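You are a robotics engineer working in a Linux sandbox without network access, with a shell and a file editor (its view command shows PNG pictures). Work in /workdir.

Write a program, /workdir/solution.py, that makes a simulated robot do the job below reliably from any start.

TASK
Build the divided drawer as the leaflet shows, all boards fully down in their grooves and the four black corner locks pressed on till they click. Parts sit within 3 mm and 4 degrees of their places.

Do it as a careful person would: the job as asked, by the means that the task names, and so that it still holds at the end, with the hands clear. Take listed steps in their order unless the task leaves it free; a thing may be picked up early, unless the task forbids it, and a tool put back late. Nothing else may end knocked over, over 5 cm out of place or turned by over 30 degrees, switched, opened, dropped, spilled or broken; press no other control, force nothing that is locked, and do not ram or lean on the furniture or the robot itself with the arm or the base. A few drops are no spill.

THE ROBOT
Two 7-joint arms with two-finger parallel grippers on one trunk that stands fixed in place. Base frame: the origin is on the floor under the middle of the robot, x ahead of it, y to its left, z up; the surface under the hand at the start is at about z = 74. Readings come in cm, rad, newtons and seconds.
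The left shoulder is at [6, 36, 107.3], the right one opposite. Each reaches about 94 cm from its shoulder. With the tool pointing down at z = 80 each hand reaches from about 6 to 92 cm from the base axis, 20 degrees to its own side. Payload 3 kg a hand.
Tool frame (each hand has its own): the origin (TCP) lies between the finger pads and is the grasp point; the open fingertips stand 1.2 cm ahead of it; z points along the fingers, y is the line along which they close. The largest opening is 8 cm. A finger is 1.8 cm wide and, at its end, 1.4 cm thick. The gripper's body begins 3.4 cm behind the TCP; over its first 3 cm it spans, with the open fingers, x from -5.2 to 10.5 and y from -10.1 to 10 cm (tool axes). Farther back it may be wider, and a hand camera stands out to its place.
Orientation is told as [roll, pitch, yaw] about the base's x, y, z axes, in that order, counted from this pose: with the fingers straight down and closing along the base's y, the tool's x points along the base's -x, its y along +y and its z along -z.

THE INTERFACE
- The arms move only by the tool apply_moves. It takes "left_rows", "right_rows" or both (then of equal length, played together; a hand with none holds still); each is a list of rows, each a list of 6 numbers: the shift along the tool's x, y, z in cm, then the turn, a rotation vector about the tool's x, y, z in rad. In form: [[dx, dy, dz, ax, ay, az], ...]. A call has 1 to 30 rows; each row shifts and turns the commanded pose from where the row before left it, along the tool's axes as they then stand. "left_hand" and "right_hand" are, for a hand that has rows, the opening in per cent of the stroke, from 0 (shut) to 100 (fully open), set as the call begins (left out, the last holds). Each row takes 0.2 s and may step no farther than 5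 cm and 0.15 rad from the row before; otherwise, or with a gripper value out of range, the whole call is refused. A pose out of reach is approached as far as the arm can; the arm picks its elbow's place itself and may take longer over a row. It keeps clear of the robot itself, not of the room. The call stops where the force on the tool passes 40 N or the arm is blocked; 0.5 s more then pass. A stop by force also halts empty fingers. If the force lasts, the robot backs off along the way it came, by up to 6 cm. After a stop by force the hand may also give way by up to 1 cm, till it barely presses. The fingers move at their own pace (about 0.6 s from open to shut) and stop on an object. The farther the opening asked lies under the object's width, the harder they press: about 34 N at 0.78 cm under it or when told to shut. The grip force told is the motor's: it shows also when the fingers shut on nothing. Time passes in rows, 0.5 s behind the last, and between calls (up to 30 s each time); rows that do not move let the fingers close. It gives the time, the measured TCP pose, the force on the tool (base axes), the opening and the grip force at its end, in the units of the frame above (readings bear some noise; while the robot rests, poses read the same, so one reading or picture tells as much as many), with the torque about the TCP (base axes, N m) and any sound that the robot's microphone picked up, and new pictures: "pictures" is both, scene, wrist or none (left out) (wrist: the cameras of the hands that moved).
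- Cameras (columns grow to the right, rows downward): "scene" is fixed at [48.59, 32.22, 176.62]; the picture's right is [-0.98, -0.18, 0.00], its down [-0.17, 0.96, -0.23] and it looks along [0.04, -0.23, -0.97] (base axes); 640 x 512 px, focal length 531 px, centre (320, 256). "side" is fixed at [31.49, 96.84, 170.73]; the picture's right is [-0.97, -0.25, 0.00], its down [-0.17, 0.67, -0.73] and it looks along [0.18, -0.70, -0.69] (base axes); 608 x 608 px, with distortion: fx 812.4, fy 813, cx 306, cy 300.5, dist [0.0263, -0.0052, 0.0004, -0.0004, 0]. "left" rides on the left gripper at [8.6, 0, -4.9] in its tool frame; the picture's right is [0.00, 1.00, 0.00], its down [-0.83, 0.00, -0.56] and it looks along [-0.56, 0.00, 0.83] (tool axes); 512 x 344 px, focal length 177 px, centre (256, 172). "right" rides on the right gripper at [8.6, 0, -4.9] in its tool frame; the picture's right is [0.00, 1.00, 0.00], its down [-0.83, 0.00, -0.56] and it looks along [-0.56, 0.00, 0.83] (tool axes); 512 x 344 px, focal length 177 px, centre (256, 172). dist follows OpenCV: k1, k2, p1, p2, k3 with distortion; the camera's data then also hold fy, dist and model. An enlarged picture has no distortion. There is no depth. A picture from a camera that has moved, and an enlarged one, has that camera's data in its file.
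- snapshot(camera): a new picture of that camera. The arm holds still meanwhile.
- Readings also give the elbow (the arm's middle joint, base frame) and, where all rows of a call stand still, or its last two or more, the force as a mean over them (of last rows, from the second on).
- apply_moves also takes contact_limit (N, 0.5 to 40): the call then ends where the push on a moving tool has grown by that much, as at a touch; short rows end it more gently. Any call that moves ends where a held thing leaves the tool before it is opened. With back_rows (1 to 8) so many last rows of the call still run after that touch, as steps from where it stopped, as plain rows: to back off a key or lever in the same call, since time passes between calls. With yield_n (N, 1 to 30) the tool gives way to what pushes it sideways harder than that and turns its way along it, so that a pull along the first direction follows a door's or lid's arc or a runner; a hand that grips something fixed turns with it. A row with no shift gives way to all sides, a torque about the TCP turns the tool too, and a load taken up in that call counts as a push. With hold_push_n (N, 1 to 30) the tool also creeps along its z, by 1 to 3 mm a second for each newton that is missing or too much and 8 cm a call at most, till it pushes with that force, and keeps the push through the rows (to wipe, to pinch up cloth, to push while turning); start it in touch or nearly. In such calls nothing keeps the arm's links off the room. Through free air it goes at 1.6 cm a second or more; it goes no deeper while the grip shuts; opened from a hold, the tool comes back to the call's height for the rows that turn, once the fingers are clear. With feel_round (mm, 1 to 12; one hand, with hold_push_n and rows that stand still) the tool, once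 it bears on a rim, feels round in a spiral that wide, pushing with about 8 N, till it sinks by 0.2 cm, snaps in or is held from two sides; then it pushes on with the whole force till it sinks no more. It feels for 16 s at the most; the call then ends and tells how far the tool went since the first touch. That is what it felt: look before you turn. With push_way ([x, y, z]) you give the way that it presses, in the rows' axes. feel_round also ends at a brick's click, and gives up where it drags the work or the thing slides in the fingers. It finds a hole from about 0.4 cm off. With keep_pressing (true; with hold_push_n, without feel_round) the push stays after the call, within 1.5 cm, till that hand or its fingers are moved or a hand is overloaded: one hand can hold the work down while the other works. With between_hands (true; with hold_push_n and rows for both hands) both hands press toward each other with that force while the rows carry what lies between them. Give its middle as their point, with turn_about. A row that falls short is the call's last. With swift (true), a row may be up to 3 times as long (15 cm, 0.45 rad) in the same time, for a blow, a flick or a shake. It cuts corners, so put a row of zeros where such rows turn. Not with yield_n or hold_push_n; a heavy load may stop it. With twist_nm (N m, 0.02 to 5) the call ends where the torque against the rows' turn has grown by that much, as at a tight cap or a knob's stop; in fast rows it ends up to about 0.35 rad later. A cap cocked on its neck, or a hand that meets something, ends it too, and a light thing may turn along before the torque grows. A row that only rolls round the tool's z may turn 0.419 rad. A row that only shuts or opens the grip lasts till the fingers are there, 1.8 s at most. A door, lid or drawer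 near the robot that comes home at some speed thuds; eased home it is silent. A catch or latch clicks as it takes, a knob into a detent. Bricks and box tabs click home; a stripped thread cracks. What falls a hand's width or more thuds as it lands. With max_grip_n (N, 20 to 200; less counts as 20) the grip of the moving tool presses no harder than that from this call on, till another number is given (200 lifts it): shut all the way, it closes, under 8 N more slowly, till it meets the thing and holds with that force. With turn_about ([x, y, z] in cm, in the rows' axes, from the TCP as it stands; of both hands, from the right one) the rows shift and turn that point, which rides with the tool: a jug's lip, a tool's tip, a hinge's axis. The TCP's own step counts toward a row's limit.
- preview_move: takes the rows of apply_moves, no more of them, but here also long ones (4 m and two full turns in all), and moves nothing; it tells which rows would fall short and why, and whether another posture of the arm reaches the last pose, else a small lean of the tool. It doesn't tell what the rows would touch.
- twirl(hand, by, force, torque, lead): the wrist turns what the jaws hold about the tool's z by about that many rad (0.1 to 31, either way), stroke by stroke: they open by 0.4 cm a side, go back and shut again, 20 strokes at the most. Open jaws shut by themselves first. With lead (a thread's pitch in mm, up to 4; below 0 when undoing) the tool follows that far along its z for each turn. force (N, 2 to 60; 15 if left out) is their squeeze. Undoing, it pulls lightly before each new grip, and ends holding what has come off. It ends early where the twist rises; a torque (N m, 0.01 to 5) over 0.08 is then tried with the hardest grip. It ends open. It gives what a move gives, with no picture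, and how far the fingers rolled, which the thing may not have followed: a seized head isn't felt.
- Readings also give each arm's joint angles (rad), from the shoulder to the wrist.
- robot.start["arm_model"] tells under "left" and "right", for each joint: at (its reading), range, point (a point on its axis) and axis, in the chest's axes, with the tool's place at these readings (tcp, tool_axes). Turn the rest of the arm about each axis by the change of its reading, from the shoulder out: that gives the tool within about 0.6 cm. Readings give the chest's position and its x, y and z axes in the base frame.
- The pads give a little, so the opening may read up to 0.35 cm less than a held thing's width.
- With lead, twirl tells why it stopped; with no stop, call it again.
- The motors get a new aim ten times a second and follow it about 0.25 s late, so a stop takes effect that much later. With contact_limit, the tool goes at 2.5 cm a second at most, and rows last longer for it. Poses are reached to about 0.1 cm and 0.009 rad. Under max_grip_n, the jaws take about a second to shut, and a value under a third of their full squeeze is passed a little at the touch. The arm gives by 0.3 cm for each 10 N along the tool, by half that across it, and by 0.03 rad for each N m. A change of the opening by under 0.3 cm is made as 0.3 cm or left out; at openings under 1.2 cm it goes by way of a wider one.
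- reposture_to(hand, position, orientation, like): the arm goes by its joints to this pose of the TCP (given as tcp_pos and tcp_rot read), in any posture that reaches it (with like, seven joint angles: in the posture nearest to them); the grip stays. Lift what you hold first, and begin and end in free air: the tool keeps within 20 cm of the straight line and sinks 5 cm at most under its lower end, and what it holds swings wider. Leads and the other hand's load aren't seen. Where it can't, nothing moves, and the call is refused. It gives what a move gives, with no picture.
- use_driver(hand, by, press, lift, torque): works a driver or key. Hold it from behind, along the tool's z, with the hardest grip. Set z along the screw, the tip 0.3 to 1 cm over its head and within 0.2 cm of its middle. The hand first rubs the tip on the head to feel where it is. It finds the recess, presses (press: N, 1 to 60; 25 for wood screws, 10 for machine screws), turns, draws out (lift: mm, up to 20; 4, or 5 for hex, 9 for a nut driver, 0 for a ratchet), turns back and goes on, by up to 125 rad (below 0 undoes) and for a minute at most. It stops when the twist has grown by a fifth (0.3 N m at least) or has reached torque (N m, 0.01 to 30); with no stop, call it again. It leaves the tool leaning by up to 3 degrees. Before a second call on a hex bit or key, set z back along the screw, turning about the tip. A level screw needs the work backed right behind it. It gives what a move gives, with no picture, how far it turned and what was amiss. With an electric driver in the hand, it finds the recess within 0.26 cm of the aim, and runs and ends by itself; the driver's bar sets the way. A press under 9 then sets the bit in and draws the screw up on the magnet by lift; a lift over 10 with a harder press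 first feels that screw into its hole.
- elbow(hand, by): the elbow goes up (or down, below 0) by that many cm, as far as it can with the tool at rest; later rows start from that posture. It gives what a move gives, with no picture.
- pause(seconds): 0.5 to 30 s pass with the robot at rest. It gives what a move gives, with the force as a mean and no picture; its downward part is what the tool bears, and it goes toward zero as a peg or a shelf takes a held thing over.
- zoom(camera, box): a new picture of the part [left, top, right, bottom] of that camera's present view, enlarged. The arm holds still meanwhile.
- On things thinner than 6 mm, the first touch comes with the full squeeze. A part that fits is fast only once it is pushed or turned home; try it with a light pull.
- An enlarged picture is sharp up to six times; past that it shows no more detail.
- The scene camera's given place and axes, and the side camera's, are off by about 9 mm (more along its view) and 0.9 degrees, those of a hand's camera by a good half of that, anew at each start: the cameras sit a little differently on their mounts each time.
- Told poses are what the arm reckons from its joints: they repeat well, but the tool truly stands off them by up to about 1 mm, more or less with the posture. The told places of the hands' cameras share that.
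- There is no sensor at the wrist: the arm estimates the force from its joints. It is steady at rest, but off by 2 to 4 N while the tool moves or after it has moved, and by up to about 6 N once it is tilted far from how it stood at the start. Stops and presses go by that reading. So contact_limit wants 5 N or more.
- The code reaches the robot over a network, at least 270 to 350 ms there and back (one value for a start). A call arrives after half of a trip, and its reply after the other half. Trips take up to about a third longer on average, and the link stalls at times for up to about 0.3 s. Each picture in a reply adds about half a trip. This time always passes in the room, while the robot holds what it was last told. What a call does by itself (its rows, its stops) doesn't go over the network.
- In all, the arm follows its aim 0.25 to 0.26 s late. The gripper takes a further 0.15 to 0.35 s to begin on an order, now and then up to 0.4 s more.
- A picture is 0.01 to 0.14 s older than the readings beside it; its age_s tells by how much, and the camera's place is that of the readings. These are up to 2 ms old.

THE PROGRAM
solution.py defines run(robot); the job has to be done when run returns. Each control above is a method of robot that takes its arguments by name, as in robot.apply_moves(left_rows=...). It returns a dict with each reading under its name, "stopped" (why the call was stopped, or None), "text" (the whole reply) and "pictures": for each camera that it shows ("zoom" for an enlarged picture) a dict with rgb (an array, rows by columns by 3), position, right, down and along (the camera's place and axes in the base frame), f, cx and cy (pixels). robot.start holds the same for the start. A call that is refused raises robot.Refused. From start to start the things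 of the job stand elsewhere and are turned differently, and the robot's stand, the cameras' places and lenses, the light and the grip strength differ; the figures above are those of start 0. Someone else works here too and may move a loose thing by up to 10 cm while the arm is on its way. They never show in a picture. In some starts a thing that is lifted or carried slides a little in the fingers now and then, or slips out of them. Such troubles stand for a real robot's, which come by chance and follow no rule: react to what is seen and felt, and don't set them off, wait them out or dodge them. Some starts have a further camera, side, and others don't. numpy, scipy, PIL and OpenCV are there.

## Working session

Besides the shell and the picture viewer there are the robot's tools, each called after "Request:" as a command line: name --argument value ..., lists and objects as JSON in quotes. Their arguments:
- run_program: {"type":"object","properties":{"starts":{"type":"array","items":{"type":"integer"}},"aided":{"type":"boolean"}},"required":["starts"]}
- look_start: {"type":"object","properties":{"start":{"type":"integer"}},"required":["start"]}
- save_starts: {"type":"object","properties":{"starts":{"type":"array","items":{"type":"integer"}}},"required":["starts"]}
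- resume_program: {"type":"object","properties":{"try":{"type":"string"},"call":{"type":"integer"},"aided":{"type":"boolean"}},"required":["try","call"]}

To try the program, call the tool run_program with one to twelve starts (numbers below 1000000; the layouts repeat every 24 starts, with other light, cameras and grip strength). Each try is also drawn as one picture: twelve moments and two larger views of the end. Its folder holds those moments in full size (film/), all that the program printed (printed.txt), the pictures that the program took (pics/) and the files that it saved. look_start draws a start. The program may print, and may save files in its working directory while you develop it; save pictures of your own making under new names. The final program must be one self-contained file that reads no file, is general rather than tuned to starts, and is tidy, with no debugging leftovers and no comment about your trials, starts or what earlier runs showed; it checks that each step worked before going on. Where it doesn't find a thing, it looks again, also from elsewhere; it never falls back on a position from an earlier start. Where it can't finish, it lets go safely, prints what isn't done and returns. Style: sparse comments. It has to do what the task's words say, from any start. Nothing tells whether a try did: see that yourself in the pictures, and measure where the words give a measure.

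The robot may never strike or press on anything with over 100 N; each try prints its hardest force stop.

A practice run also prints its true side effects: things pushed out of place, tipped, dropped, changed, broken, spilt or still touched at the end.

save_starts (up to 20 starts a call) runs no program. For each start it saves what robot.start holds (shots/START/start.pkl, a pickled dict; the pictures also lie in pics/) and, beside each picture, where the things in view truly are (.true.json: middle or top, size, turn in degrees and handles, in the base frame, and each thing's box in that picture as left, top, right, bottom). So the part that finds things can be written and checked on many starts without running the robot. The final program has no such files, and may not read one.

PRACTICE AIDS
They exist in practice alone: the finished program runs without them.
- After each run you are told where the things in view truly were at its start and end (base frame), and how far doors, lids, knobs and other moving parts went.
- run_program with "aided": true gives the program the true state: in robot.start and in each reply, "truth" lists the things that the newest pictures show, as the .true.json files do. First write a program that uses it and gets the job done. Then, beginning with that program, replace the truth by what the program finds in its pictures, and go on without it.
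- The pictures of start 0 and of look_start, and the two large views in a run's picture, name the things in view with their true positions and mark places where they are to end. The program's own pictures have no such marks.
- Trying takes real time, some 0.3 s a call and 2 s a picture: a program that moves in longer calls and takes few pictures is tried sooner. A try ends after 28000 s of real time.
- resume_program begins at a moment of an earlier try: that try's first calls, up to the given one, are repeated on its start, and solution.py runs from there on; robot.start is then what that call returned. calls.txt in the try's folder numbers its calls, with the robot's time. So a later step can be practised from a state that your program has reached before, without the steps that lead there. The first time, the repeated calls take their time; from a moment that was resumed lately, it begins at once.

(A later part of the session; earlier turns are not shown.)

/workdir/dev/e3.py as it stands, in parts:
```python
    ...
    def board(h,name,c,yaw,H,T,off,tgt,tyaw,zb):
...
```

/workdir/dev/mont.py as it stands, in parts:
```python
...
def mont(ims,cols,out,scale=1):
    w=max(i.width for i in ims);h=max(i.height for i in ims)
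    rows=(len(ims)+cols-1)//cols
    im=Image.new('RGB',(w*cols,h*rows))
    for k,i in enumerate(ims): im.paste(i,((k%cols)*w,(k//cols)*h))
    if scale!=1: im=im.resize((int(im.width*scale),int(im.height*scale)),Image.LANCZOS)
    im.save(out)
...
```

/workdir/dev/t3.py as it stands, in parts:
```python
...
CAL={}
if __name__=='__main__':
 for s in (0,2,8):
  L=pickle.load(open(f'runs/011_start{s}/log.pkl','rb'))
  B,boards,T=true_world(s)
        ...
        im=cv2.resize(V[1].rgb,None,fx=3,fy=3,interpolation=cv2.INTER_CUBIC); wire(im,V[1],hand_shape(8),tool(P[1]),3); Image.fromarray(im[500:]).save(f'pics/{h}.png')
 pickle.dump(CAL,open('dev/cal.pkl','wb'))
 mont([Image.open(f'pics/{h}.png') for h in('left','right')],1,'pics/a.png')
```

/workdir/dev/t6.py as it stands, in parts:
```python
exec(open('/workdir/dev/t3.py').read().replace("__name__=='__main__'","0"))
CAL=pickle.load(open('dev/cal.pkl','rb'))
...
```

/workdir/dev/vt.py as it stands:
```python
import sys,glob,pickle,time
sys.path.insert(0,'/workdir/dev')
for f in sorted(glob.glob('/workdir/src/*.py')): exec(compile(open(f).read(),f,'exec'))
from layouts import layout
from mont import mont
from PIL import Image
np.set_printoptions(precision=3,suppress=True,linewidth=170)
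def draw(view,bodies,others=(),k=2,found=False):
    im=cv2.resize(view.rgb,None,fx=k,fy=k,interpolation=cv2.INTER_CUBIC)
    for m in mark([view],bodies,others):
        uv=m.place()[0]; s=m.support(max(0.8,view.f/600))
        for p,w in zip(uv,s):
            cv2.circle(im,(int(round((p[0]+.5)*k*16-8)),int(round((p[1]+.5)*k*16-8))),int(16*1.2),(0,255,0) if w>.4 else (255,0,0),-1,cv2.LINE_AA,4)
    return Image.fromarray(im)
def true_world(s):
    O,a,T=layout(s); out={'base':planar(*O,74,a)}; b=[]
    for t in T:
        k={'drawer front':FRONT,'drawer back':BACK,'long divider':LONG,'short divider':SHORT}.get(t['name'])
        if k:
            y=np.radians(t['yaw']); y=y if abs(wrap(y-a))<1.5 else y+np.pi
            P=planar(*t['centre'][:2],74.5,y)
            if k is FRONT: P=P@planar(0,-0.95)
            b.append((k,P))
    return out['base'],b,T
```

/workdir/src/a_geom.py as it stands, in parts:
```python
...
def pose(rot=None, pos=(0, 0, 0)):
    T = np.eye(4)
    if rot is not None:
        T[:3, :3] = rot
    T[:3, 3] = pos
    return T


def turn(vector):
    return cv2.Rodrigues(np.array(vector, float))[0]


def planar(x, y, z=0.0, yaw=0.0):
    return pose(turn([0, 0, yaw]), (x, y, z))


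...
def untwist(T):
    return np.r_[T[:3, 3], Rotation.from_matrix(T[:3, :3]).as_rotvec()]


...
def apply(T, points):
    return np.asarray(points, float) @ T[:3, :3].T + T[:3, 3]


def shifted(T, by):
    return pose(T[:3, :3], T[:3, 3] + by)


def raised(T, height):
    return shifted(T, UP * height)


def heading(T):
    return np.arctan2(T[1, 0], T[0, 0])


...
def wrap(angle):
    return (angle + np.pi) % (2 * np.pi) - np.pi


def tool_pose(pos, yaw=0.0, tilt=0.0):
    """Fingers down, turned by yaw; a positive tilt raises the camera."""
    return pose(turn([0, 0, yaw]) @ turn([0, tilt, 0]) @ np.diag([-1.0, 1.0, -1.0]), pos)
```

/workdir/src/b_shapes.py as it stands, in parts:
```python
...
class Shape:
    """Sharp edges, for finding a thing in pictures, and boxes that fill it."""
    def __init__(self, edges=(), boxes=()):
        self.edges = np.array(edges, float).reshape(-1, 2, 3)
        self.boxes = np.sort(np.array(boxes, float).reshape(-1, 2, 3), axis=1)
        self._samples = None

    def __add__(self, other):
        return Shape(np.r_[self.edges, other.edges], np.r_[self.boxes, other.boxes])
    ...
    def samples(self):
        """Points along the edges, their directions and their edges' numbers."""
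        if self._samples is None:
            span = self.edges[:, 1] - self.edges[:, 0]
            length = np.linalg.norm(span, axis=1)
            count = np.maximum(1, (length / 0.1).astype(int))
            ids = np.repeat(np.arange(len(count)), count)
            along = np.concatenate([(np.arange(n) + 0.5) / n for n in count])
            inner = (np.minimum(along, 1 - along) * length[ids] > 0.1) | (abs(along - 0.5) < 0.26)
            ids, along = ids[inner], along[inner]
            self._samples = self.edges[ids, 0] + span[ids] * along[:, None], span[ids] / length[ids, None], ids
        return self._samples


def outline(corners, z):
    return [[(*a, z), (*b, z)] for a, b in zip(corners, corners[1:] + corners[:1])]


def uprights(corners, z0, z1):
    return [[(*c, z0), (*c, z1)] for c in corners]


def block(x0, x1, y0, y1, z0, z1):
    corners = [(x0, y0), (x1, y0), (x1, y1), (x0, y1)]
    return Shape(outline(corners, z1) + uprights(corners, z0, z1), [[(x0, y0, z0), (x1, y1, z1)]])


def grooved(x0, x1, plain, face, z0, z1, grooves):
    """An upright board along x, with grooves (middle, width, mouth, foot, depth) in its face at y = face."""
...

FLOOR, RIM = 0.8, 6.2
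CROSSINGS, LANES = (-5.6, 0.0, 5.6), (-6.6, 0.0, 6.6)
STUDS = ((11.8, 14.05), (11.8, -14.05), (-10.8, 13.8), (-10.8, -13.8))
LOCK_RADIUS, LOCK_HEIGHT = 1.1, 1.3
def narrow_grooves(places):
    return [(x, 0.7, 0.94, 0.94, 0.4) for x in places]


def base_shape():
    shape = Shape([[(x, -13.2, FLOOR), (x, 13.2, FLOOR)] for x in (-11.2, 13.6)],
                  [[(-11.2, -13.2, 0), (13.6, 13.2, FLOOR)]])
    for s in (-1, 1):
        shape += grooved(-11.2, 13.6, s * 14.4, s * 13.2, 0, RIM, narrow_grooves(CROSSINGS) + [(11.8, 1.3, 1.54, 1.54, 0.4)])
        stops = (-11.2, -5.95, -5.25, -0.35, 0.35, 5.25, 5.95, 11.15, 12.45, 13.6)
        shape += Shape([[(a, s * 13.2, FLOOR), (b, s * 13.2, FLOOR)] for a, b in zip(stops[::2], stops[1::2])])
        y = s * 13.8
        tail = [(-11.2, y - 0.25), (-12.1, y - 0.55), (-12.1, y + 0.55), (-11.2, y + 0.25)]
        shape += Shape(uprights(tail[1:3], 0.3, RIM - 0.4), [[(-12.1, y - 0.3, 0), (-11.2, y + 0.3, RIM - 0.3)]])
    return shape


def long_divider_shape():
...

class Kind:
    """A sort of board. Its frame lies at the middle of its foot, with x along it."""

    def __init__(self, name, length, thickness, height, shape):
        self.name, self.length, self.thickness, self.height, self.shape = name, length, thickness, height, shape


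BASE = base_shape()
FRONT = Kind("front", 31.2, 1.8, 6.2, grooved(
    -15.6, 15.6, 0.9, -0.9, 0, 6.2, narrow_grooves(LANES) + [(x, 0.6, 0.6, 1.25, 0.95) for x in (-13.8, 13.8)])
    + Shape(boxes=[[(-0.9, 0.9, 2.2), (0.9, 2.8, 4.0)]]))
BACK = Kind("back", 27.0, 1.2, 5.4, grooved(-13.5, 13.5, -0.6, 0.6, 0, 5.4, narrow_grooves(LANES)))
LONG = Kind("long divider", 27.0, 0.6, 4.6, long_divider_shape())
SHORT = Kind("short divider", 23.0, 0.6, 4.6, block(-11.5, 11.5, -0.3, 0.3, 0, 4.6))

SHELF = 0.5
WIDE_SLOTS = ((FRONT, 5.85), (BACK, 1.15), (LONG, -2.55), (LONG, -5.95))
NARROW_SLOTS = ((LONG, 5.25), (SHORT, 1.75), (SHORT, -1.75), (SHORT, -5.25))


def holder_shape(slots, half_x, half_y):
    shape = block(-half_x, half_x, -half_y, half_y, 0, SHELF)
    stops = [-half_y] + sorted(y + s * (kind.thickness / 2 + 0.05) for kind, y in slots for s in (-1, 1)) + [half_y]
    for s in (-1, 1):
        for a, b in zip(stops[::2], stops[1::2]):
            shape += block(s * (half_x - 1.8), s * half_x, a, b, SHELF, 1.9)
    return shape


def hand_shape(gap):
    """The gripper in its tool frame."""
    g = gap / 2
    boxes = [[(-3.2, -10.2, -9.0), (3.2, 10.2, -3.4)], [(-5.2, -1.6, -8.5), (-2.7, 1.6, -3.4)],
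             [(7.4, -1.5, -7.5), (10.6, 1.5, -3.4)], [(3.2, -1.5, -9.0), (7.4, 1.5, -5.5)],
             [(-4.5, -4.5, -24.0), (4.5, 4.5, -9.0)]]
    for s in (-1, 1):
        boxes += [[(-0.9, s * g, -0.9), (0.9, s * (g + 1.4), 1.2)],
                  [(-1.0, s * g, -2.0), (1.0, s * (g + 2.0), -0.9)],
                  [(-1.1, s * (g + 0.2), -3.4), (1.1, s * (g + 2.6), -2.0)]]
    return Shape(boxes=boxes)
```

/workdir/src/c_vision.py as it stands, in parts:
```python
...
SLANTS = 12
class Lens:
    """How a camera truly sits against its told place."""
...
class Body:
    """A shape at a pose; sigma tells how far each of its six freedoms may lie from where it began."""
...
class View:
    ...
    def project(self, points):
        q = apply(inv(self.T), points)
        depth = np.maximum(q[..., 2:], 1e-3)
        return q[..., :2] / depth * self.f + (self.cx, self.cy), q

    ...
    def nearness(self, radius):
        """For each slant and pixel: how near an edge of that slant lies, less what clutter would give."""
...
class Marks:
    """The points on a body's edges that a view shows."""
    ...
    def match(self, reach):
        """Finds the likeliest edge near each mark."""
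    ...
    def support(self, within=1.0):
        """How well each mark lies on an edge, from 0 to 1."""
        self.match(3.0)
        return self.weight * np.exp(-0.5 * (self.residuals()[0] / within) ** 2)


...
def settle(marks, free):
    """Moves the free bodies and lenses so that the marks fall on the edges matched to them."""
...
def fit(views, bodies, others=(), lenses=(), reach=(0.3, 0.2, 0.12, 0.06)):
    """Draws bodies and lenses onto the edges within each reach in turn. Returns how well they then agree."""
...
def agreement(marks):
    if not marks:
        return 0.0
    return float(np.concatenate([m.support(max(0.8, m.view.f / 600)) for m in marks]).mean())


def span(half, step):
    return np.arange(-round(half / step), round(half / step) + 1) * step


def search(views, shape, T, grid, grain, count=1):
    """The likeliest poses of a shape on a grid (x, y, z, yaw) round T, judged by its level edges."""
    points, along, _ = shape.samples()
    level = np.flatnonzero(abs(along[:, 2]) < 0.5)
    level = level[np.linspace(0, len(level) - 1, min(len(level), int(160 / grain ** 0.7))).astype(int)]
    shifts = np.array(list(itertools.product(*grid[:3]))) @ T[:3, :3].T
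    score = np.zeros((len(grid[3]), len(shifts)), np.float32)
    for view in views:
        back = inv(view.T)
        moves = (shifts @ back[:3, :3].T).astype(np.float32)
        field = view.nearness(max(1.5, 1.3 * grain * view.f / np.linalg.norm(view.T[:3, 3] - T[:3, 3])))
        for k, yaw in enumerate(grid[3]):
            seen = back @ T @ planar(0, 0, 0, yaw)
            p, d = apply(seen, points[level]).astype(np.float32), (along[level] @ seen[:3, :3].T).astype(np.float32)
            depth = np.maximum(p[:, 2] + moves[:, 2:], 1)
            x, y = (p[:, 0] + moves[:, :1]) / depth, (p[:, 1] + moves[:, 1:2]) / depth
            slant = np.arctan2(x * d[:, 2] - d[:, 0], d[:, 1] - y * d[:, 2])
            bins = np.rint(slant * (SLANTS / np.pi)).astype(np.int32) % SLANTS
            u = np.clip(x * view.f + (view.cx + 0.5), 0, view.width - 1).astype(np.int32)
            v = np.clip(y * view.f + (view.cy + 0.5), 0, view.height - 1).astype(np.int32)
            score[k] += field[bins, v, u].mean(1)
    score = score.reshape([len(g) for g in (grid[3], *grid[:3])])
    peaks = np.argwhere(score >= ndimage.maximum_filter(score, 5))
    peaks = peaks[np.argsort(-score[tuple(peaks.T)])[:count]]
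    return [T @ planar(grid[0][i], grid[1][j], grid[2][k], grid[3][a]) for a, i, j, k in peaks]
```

View /workdir/pics/a.png

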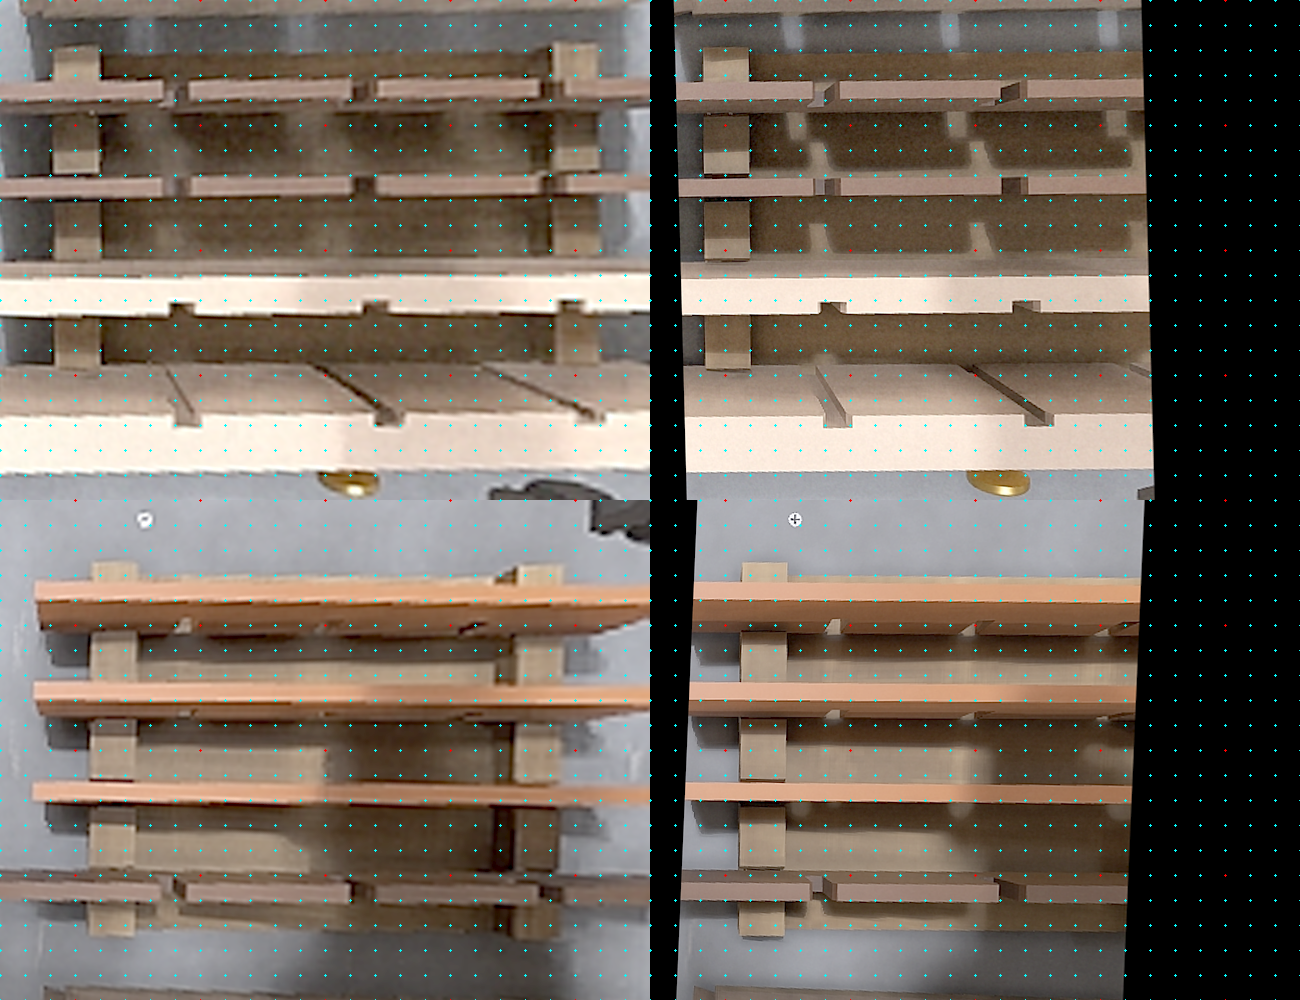

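```bash
cd /workdir; cat > dev/t7.py <<'E'
exec(open('/workdir/dev/t3.py').read().replace("__name__=='__main__'","0"))
CAL=pickle.load(open('dev/cal.pkl','rb'))
ims=[]
def sheet(x0,z0,x1,z1,w=21):
    c=[(x0,-w,z0),(x0,w,z0),(x1,w,z1),(x1,-w,z1)]
    return Shape([[a,b] for a,b in zip(c,c[1:]+c[:1])])
for s in(0,2,8):
    L=pickle.load(open(f'runs/011_start{s}/log.pkl','rb')); B,boards,T=true_world(s)
    print({t['name'] for t in T})
    t=[t for t in T if t['size'][2]>20]; t=min(t,key=lambda t:np.hypot(*(np.array(t['centre'][:2])-B[:2,3]))); print(t)
    y=np.radians(t['yaw']); y=min([y+k*np.pi/2 for k in range(4)],key=lambda y:abs(wrap(y-heading(B))))
    P=planar(*t['centre'][:2],74,y)
    lens=Lens(.9,.016); vs=View(L[0],lens); base=Body(BASE,CAL[s,'right'][1]); bs=[Body(k.shape,Q) for (k,_),Q in zip(boards,CAL[s,'right'][2])]
    b=Body(BASE,search([vs],BASE,base.T,(span(3,.3),span(3,.3),span(3,1),span(.035,.0175)),.3)[0],[1,1,1,.02,.02,.03]); fit([vs],[b]); m=Marks(vs,b); m.match(2); m.body=base; m.reach=100; settle([m],[lens]); print(fit([vs],[base]+bs,(),[lens]),untwist(lens.T))
    V=[vs]
    for h,i in(('left',1),('left',2),('right',12),('right',13)):
        l=Lens(.6,.015); l.T=CAL[s,h][0]; V.append(View(L[i],l))
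    lf=Body(sheet(-9.65,0,3.85,26.5),P,[1,1,1,.02,.05,.02]); print(fit(V,[lf],reach=(1.5,1.2,1,.8,.5,.3,.2,.1)),untwist(inv(P)@lf.T))
    ims+=[draw(v,[lf],k=1) for v in V[:3]]
mont(ims,3,'pics/a.png')
E
python3 dev/t7.py
```

```text
{'corner lock', 'drawer back', 'narrow board holder', 'blue valve', 'long divider', 'short divider', 'wide board holder', 'drawer front', 'drawer base'}Traceback (most recent call last):
  File "/workdir/dev/t7.py", line 10, in <module>
    t=[t for t in T if t['size'][2]>20]; t=min(t,key=lambda t:np.hypot(*(np.array(t['centre'][:2])-B[:2,3]))); print(t)
                                           ~~~^^^^^^^^^^^^^^^^^^^^^^^^^^^^^^^^^^^^^^^^^^^^^^^^^^^^^^^^^^^^^^^
ValueError: min() iterable argument is empty
```

View /workdir/pics/a.png

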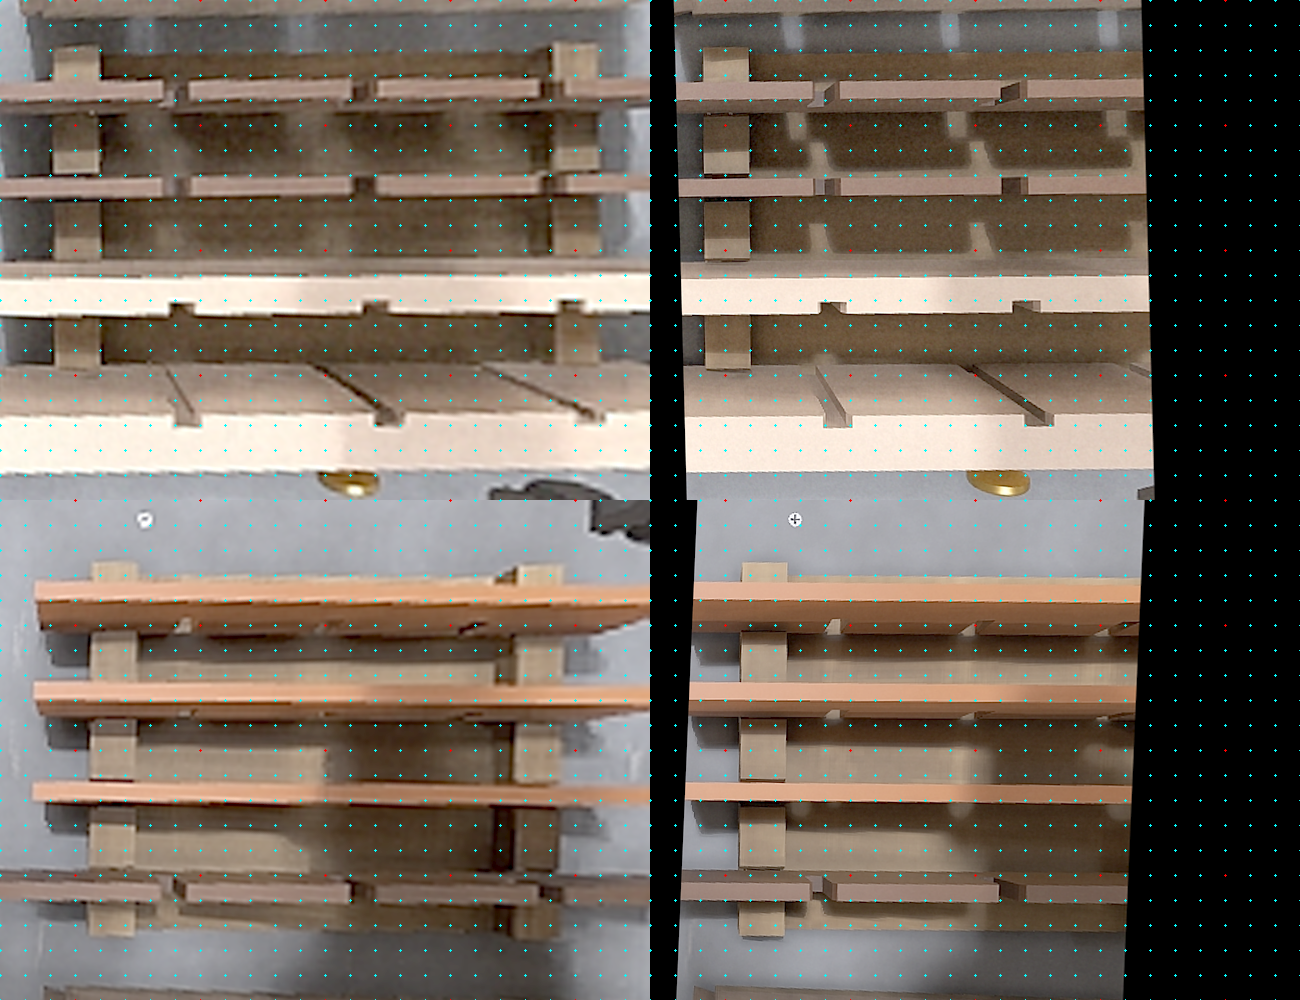

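```bash
cd /workdir; python3 - <<'E'
s=open('dev/t7.py').read()
s=s.replace("    print({t['name'] for t in T})\n","    T=T+[t for p in L for t in (p['truth'] or [])]\n")
open('dev/t7.py','w').write(s)
E
python3 dev/t7.py
```

```text
{'name': 'drawer leaflet', 'centre': [85.9, 3.1, 87.3], 'size': [42.0, 19.3, 26.5], 'yaw': -99.0, 'tilt': 0, 'foot_top_z': [74.0, 100.5]}
0.8437388174641255 [-0.303  0.011  0.558  0.006  0.01   0.   ]
0.6248938257352563 [-0.032 -0.013  0.096  0.001  0.052 -0.01 ]Traceback (most recent call last):
  File "/workdir/dev/t7.py", line 10, in <module>
    t=[t for t in T if t['size'][2]>20]; t=min(t,key=lambda t:np.hypot(*(np.array(t['centre'][:2])-B[:2,3]))); print(t)
                                           ~~~^^^^^^^^^^^^^^^^^^^^^^^^^^^^^^^^^^^^^^^^^^^^^^^^^^^^^^^^^^^^^^^
ValueError: min() iterable argument is empty
```

View /workdir/pics/a.png

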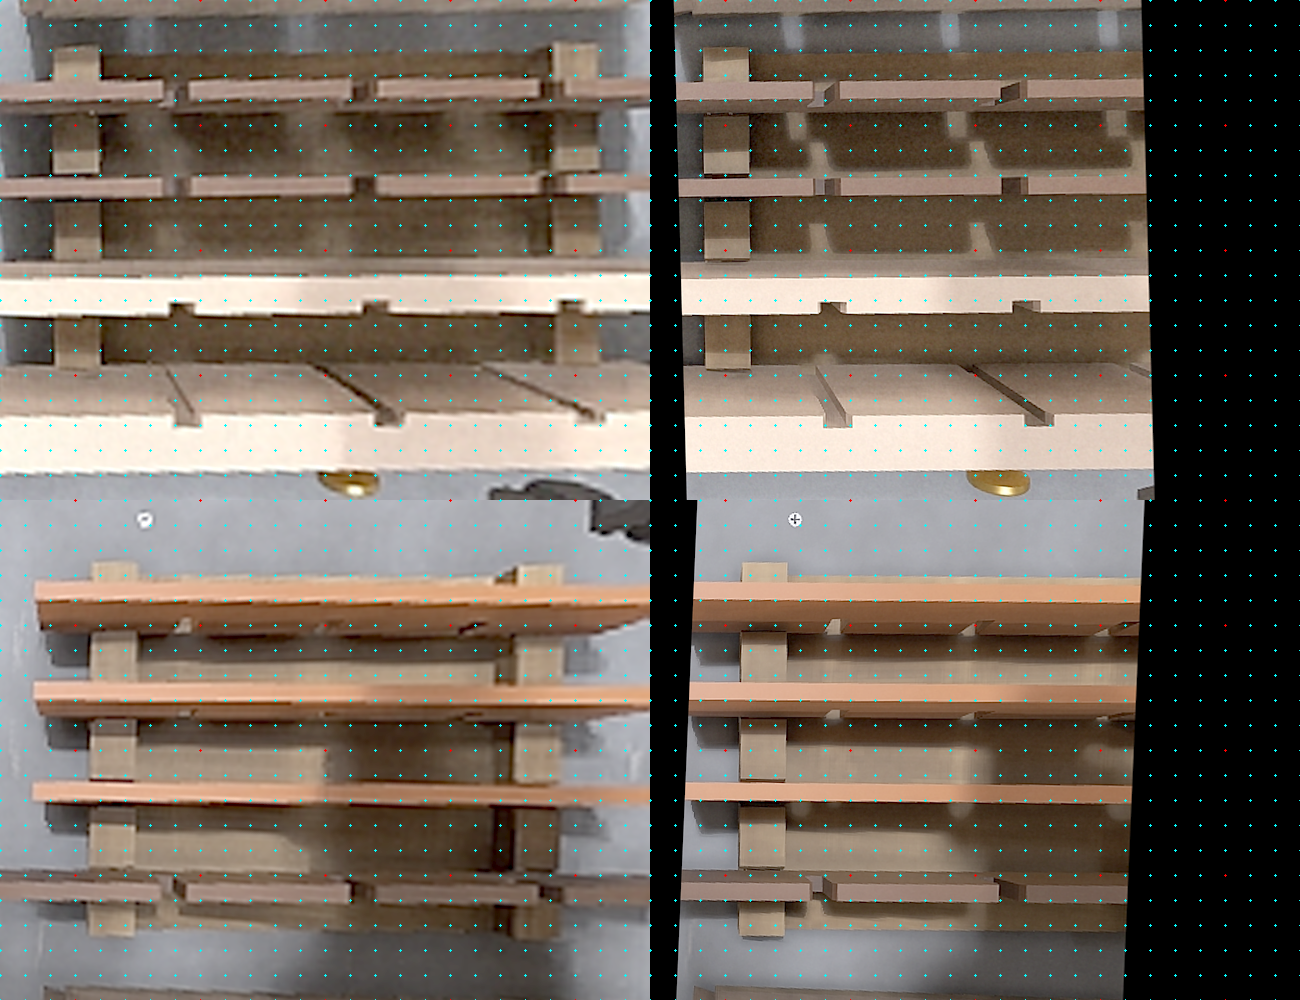

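```bash
cd /workdir; sed -i 's/for s in(0,2,8)/for s in(0,)/; s/sheet(-9.65,0,3.85,26.5)/sheet(-9.65,0.1,5.5,26.4)/; s/V\[:3\]/V[:5]/' dev/t7.py; rm pics/a.png; python3 dev/t7.py
```

```text
{'name': 'drawer leaflet', 'centre': [85.9, 3.1, 87.3], 'size': [42.0, 19.3, 26.5], 'yaw': -99.0, 'tilt': 0, 'foot_top_z': [74.0, 100.5]}
0.8437388174641255 [-0.303  0.011  0.558  0.006  0.01   0.   ]
0.6987147616155037 [ 0.033 -0.011  0.491 -0.    -0.009 -0.009]
```

View /workdir/pics/a.png

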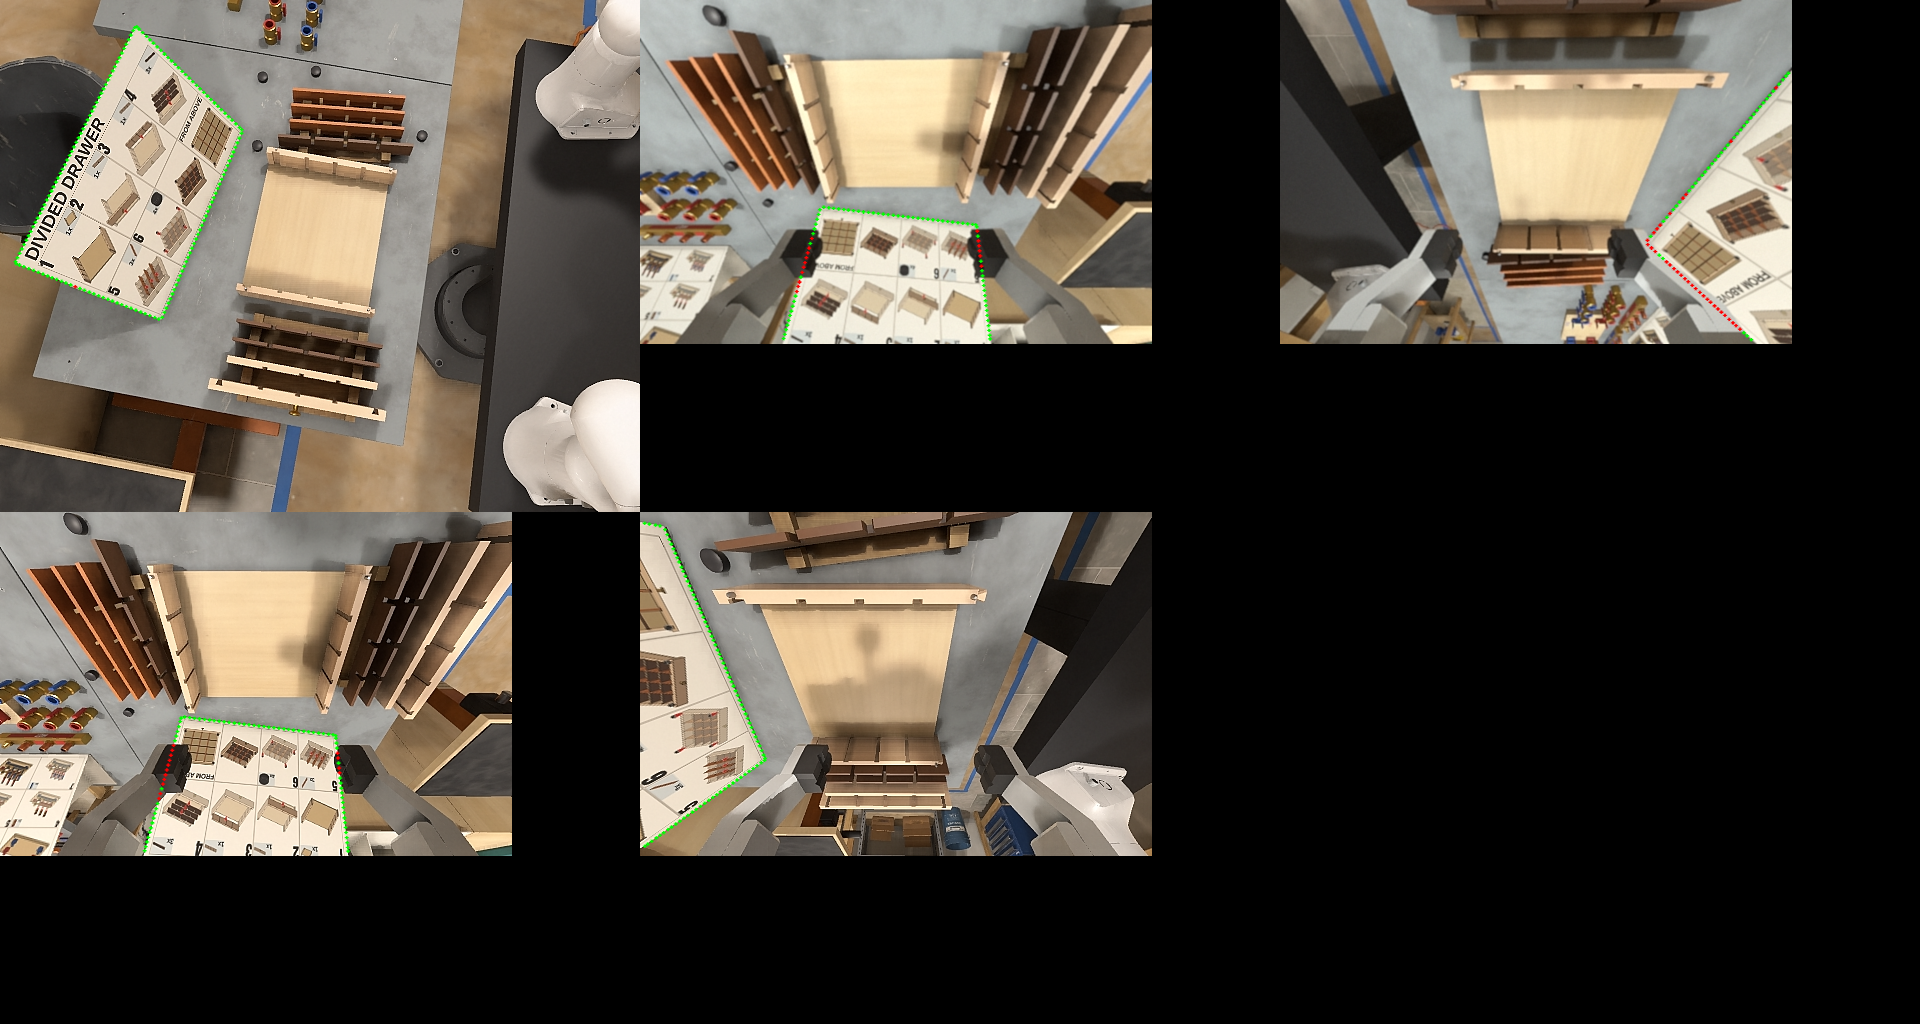

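```bash
cd /workdir; python3 - <<'E'
s=open('src/b_shapes.py').read()
s=s.replace('''        self._samples = None

    def __add__''','''        self._samples = self._skin = None

    def __add__''')
s=s.replace('''        return self._samples

''','''        return self._samples

    def skin(self):
        """Points all over the boxes' faces."""
        if self._skin is None:
            faces = []
            for low, high in self.boxes:
                pitch = 0.7 if (high - low).min() < 5 else 1.2
                grid = np.array(list(itertools.product(*(np.linspace(a, b, int((b - a) / pitch) + 2) for a, b in zip(low, high)))))
                faces.append(grid[((grid == low) | (grid == high)).any(1)])
            self._skin = np.concatenate(faces)
        return self._skin

''',1)
i=s.index('class Kind:')
s=s[:i]+'''class Kind:
    """A sort of board. Its frame lies at the middle of its foot, with x along it."""

    def __init__(self, name, size, shape, holds, reversible):
        self.name, self.shape, self.holds, self.reversible = name, shape, holds, reversible
        self.length, self.thickness, self.height = size


BASE = base_shape()
FRONT = Kind("front", (31.2, 1.8, 6.2), grooved(
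    -15.6, 15.6, 0.9, -0.9, 0, 6.2, narrow_grooves(LANES) + [(x, 0.6, 0.6, 1.25, 0.95) for x in (-13.8, 13.8)])
    + Shape(boxes=[[(-0.9, 0.9, 2.2), (0.9, 2.8, 4.0)]]), (4.9, -3.3, -4.9), False)
BACK = Kind("back", (27.0, 1.2, 5.4), grooved(-13.5, 13.5, -0.6, 0.6, 0, 5.4, narrow_grooves(LANES)),
            (4.9, -3.3, -4.9, -8.5), False)
LONG = Kind("long divider", (27.0, 0.6, 4.6), long_divider_shape(), (4.7, -2.8, -4.7), True)
SHORT = Kind("short divider", (23.0, 0.6, 4.6), block(-11.5, 11.5, -0.3, 0.3, 0, 4.6), (2.8, -2.8), True)

SEATS = ([(FRONT, planar(-12.1, 0, 0, np.pi / 2)), (BACK, planar(11.8, 0, FLOOR, np.pi / 2))]
         + [(LONG, planar(x, 0, FLOOR, np.pi / 2)) for x in CROSSINGS] + [(SHORT, planar(0, y, FLOOR)) for y in LANES])

SHELF = 0.5
HOLDERS = ((((FRONT, 5.85), (BACK, 1.15), (LONG, -2.55), (LONG, -5.95)), 10.9, 8.1),
           (((LONG, 5.25), (SHORT, 1.75), (SHORT, -1.75), (SHORT, -5.25)), 9.4, 7.45))


def holder_shape(slots, half_x, half_y):
    shape = block(-half_x, half_x, -half_y, half_y, 0, SHELF)
    stops = [-half_y] + sorted(y + s * (kind.thickness / 2 + 0.05) for kind, y in slots for s in (-1, 1)) + [half_y]
    for s in (-1, 1):
        for a, b in zip(stops[::2], stops[1::2]):
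            comb = block(s * (half_x - 1.8), s * half_x, a, b, SHELF, 1.9)
            shape += Shape(comb.edges[:4], comb.boxes)
    return shape


def lock_shape():
    ring = [(LOCK_RADIUS * np.cos(a), LOCK_RADIUS * np.sin(a)) for a in np.arange(16) * np.pi / 8]
    return Shape(outline(ring, LOCK_HEIGHT) + outline(ring, 0.02),
                 [[(-x * 0.97, -y * 0.97, 0), (x * 0.97, y * 0.97, LOCK_HEIGHT)] for x, y in ring[1:4]])


def leaflet_shape():
    corners = [(-9.6, -21, 0.7), (-9.6, 21, 0.7), (5.25, 21, 26.4), (5.25, -21, 26.4)]
    return Shape(list(zip(corners, corners[1:] + corners[:1])),
                 [[(-9.6 + 0.578 * z, -21, z), (9.6, 21, z + 1.5)] for z in np.arange(0, 26, 1.5)])


PALM = Shape(boxes=[[(-3.2, -10.2, -9.0), (3.2, 10.2, -3.4)], [(-5.2, -1.6, -8.5), (-2.7, 1.6, -3.4)],
                    [(7.4, -1.5, -7.5), (10.6, 1.5, -3.4)], [(-4.5, -4.5, -22.0), (4.5, 4.5, -9.0)]])
LOCK, LEAFLET = lock_shape(), leaflet_shape()


def fingers(gap, margin=0.0):
    parts = ((0.9, 0, 1.4, -0.9, 1.2), (1.0, 0, 2.1, -2.0, -0.9), (1.1, 0.2, 2.8, -3.4, -2.0))
    boxes = Shape(boxes=[[(-x, s * (gap / 2 + inner), z0), (x, s * (gap / 2 + outer), z1)]
                         for x, inner, outer, z0, z1 in parts for s in (-1, 1)]).boxes
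    return Shape(boxes=boxes + [[-margin], [margin]])


'''
s=s.replace('''FLOOR, RIM = 0.8, 6.2''','''TABLE = 74.0
FLOOR, RIM, STUD_TOP = 0.8, 6.2, 6.9''')
s=s.replace('''[[(-12.1, y - 0.3, 0), (-11.2, y + 0.3, RIM - 0.3)]])
    return shape''','''[[(-12.1, y - 0.3, 0), (-11.2, y + 0.3, RIM - 0.3)]])
    return shape + Shape(boxes=[[(x - 0.2, y - 0.2, RIM), (x + 0.2, y + 0.2, STUD_TOP)] for x, y in STUDS])''')
open('src/b_shapes.py','w').write(s)

s=open('src/c_vision.py').read()
i=s.index('def search(')
s=s[:i]+'''def search(views, shape, frames, grid, grain, count=1):
    """The likeliest poses of a shape among the frames, each shifted over a grid (x, y, z) in the middle one's axes."""
    points, along, _ = shape.samples()
    level = np.flatnonzero(abs(along[:, 2]) < 0.95)
    level = level[np.linspace(0, len(level) - 1, min(len(level), int(200 / grain ** 0.7))).astype(int)]
    middle = frames[len(frames) // 2]
    shifts = np.array(list(itertools.product(*grid))) @ middle[:3, :3].T
    score = np.zeros((len(frames), len(shifts)), np.float32)
    for view in views:
        back = inv(view.T)
        moves = (shifts @ back[:3, :3].T).astype(np.float32)
        field = view.nearness(max(1.5, 1.3 * grain * view.f / np.linalg.norm(view.T[:3, 3] - middle[:3, 3])))
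        for k, T in enumerate(frames):
            seen = back @ T
            p, d = apply(seen, points[level]).astype(np.float32), (along[level] @ seen[:3, :3].T).astype(np.float32)
            depth = np.maximum(p[:, 2] + moves[:, 2:], 0.1)
            x, y = (p[:, 0] + moves[:, :1]) / depth, (p[:, 1] + moves[:, 1:2]) / depth
            slant = np.arctan2(x * d[:, 2] - d[:, 0], d[:, 1] - y * d[:, 2])
            bins = np.rint(slant * (SLANTS / np.pi)).astype(np.int32) % SLANTS
            u = np.clip(x * view.f + (view.cx + 0.5), 0, view.width - 1).astype(np.int32)
            v = np.clip(y * view.f + (view.cy + 0.5), 0, view.height - 1).astype(np.int32)
            score[k] += field[bins, v, u].mean(1)
    cube = score.reshape([len(frames)] + [len(g) for g in grid])
    peaks = np.argwhere((cube >= ndimage.maximum_filter(cube, 5)).reshape(score.shape))
    peaks = peaks[np.argsort(-score[tuple(peaks.T)])[:count]]
    return [shifted(frames[k], shifts[i]) for k, i in peaks]


def turned(T, half, step):
    return [T @ planar(0, 0, 0, a) for a in span(half, step)]


def home_in(views, shape, T, others=(), within=1.5, depth=0.0):
    """Fits a shape that stands on the table near T. Returns how well it agrees, and its pose."""
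    T = search(views, shape, turned(T, 0.07, 0.0175), (span(within, 0.3), span(within, 0.3), span(depth, 0.6)), 0.3)[0]
    body = Body(shape, T, [1, 1, 0.1 + depth, 0.003 + 0.01 * depth, 0.003 + 0.01 * depth, 0.05])
    return fit(views, [body], others, reach=(0.4, 0.3, 0.15, 0.08)), body.T


def locate(views, shape, T, within, angle, others=(), depth=0.0, count=4):
    """Looks for a shape on the table round T. Returns (agreement, pose) pairs, the best first."""
    grain = 0.8 if within < 20 else 1.2
    rough = search(views, shape, turned(T, angle, grain / 12), (span(within, grain), span(within, grain), [0]), grain, count)
    return sorted((home_in(views, shape, guess, others, depth=depth) for guess in rough), key=lambda found: -found[0])


def calibrate(views, body, lens):
    """Finds how a camera sits, and the body's place with it if that is free, from views of the body."""
    marks = []
    for view in views:
        m = Marks(view, Body(body.shape, home_in([view], body.shape, body.T, within=3.0, depth=1.8)[1]))
        if len(m):
            m.match(2.0)
            m.body, m.reach = body, 100
            marks.append(m)
    settle(marks, [lens] + [body] * (body.sigma is not None))
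    return fit(views, [body], lenses=[lens], reach=(0.5, 0.4, 0.3, 0.2, 0.12, 0.06))


def clearance(points, bodies):
    """The least distance from the points to the bodies; below zero inside one."""
    least = 5.0
    for body in bodies:
        low, high = body.shape.boxes[:, 0], body.shape.boxes[:, 1]
        p = apply(inv(body.T), points)
        p = p[((p > low.min(0) - least) & (p < high.max(0) + least)).all(1)][:, None]
        if len(p):
            out = np.maximum(low - p, p - high)
            least = min(least, (np.linalg.norm(np.maximum(out, 0), axis=2) + np.minimum(out.max(2), 0)).min())
    return least


'''
s=s.replace('''    return float(np.concatenate([m.support(max(0.8, m.view.f / 600)) for m in marks]).mean())''','''    support = np.concatenate([m.support(max(0.8, m.view.f / 600)) for m in marks])
    return float(support.sum() / (len(support) + 10))''')
open('src/c_vision.py','w').write(s)
E
cat > src/d_arm.py <<'E'
# ---------------------------------------------------------------- the arms

class Lost(Trouble):
    """What the hand held has left it."""


class Arm:
    STROKE = 8.0
    STRETCH, WRIST_BACK, WRIST_OFFSET = 71.9, 20.7, 8.8
    ROLL_RANGE = np.radians(164)

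    def __init__(self, robot, side):
        self.robot, self.side = robot, side
        self.sign = 1 if side == "left" else -1
        self.shoulder = np.array(robot.start["chest position"]) + (6, 36 * self.sign, 0)
        self.gate = tool_pose((36, 45 * self.sign, TABLE + 38), 0.4 * self.sign)
        self.rest = tool_pose((12, 69 * self.sign, TABLE + 38), 1.2 * self.sign)
        self.lens, self.quality, self.parked = Lens(0.6, 0.015), None, False
        self.load, self.sounds = None, ""
        self.read(robot.start)

    def read(self, reply):
        rot = Rotation.from_euler("xyz", reply[self.side + "_tcp_rot"]).as_matrix() @ np.diag([-1.0, 1.0, -1.0])
        self.T = pose(rot, reply[self.side + "_tcp_pos"])
        self.gap = reply[self.side + "_finger_gap"]
        self.force = np.array(reply.get(self.side + "_mean force") or reply[self.side + "_wrist_force"])
        self.sounds += " ".join(line for line in reply.get("text", "").splitlines() if line.startswith("heard"))

    def roll(self, T):
        """The middle of the wrist's range of yaw at this place, and the tool's yaw from it."""
        out = T[:3, 3] - self.WRIST_BACK * T[:3, 2] - self.shoulder
        middle = np.arctan2(out[1], out[0]) - self.sign * np.pi / 4
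        return middle, wrap(np.arctan2(-T[0, 1], T[1, 1]) - middle)

    def slack(self, T):
        """How many cm the arm has to spare at this pose; the wrist's roll counts a cm for five degrees."""
        out = T[:3, 3] - self.WRIST_BACK * T[:3, 2] - self.shoulder
        along = out @ T[:3, 2]
        stretch = np.hypot(along, np.sqrt(max(out @ out - along ** 2, 0)) - self.WRIST_OFFSET)
        return min(self.STRETCH - stretch, stretch - 20, np.degrees(self.ROLL_RANGE - abs(self.roll(T)[1])) / 5)

    def strain(self, *poses):
        least = min(self.slack(T) for T in poses)
        return np.inf if least < 0.25 else 6 * max(0, 1 - least / 5) ** 2

    def between(self, a, b, share):
        yaw_a, yaw_b = sum(self.roll(a)), sum(self.roll(b))
        lean_a, lean_b = turn([0, 0, -yaw_a]) @ a[:3, :3], turn([0, 0, -yaw_b]) @ b[:3, :3]
        lean = lean_a @ turn(share * untwist(pose(lean_a.T @ lean_b))[3:])
        return pose(turn([0, 0, yaw_a + share * (yaw_b - yaw_a)]) @ lean, a[:3, 3] + share * (b[:3, 3] - a[:3, 3]))

    def steps(self, poses, step=4.0):
        path = [poses[0]]
        for a, b in zip(poses, poses[1:]):
            angle = 8 * np.linalg.norm(untwist(inv(a) @ self.between(a, b, 1 / 8))[3:])
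            count = int(np.ceil(max(np.linalg.norm(b[:3, 3] - a[:3, 3]) / step, angle / min(0.13, step / 25)) - 1e-6))
            path += [self.between(a, b, (k + 1) / count) for k in range(count)]
        return path

    def rows(self, poses, step):
        path = self.steps([self.T, *poses], step)
        return [untwist(inv(a) @ b).tolist() for a, b in zip(path, path[1:])]

    def move(self, *poses, opening=None, step=4.0, guard=None):
        """Goes through the poses. Returns why it was stopped, if it was."""
        rows = self.rows(poses, step) + [[0.0] * 6] * (2 if poses else 1)
        options = {} if guard is None else {"contact_limit": guard}
        if opening is not None:
            options[self.side + "_hand"] = float(np.clip(100 * opening / self.STROKE, 0, 100))
        for first in range(0, len(rows), 30):
            reply = self.robot.apply_moves(**{self.side + "_rows": rows[first:first + 30]}, **options)
            self.read(reply)
            if self.load is not None and self.gap < self.load.width - 0.45:
                self.load = None
                raise Lost("it slipped out of the fingers")
            if reply["stopped"]:
                return reply["stopped"]
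        return None

    def lower(self, by, step, guard=None):
        return self.move(raised(self.T, -by), step=step, guard=guard)

    def release(self, opening):
        self.load = None
        for _ in range(3):
            if not self.move(opening=opening) and self.gap > opening - 0.3:
                return
            self.lower(-0.2, 0.2)

    def align(self, goal, probes, tolerance):
        """Brings points of the tool over their places at the goal, in spite of sticky joints."""
        for attempt in range(10):
            miss = apply(self.T, probes) - apply(goal, probes)
            error = max(np.linalg.norm(miss[:, :2], axis=1).max(), abs(miss[:, 2]).max() / 4)
            if error < tolerance * (1 + max(0, attempt - 2) / 6):
                break
            self.move(self.between(self.T, goal, 1.0 if error > 0.3 else 0.7), step=1.5)
        return error

    def reaches(self, poses):
        path = self.steps([self.T, *poses], 12.0)
        path = [path[int(round(k))] for k in np.linspace(0, len(path) - 1, min(len(path), 31))]
        rows = [untwist(inv(a) @ b).tolist() for a, b in zip(path, path[1:])]
        try:
            return "fall short" not in self.robot.preview_move(**{self.side + "_rows": rows})["text"]
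        except self.robot.Refused:
            return True

    def view(self, picture):
        blocker = fingers(self.gap, 0.12) + Shape(boxes=[[(-3.0, -10, -9), (3.0, 10, -3.6)]])
        return View(picture, self.lens, [Body(blocker, self.T)])

    def look(self):
        return self.view(self.robot.snapshot(camera=self.side)["pictures"][self.side])

    def zoom(self, view, points, most=4.0):
        """An enlarged picture that holds the points."""
        size = np.array([view.width, view.height])
        uv = np.clip(view.project(np.reshape(points, (-1, 3)))[0], 0, size)
        extent = size * np.clip((np.ptp(uv, axis=0) / size).max(), 1 / most, 1)
        corner = np.clip((uv.min(0) + uv.max(0) - extent) / 2, 0, size - extent)
        reply = self.robot.zoom(camera=self.side, box=[*corner.tolist(), *(corner + extent).tolist()])
        return self.view(reply["pictures"]["zoom"])


class Load:
    """A thing in a hand: its shape, its pose in the tool frame and its width between the pads."""

    def __init__(self, shape, T, width):
        self.shape, self.T, self.width = shape, T, width


E
python3 - <<'E'
import pickle
d=pickle.load(open('/workdir/shots/0/start.pkl','rb')); print([k for k in d]); print(d['chest position']); print(d['text'][:600])
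E
```

```text
['stopped', 'text', 't', 'left_tcp_pos', 'left_tcp_rot', 'left_wrist_force', 'left_torque', 'left_finger_gap', 'left_finger_force', 'left_joint angles', 'left_elbow', 'right_tcp_pos', 'right_tcp_rot', 'right_wrist_force', 'right_torque', 'right_finger_gap', 'right_finger_force', 'right_joint angles', 'right_elbow', 'chest position', 'chest axes', 'pictures', 'arm_model']
[-0.02, -0.0, 107.29]
t: 0.0
left_tcp_pos: [45.07, 24.89, 100.53]
left_tcp_rot: [0.0, 0.0, 0.0]
left_wrist_force: [0.0, 0.0, 0.0]
left_torque: [0.0, 0.0, 0.0]
left_finger_gap: 8.01
left_finger_force: 0.1
left_joint angles: [0.15, -0.344, 0.126, 2.616, 0.056, 0.866, 0.234]
left_elbow: [2.92, 35.39, 139.81]
right_tcp_pos: [62.68, -16.54, 99.26]
right_tcp_rot: [0.0, 0.0, 0.0]
right_wrist_force: [0.0, 0.0, 0.0]
right_torque: [0.0, 0.0, 0.0]
right_finger_gap: 8.01
right_finger_force: 0.1
right_joint angles: [0.248, 0.234, 0.089, 1.974, -0.026, 0.935, 0.347]
right_elbow: [20.7, -31.47, 136.1]
chest position: [-0.02, -0.0
```

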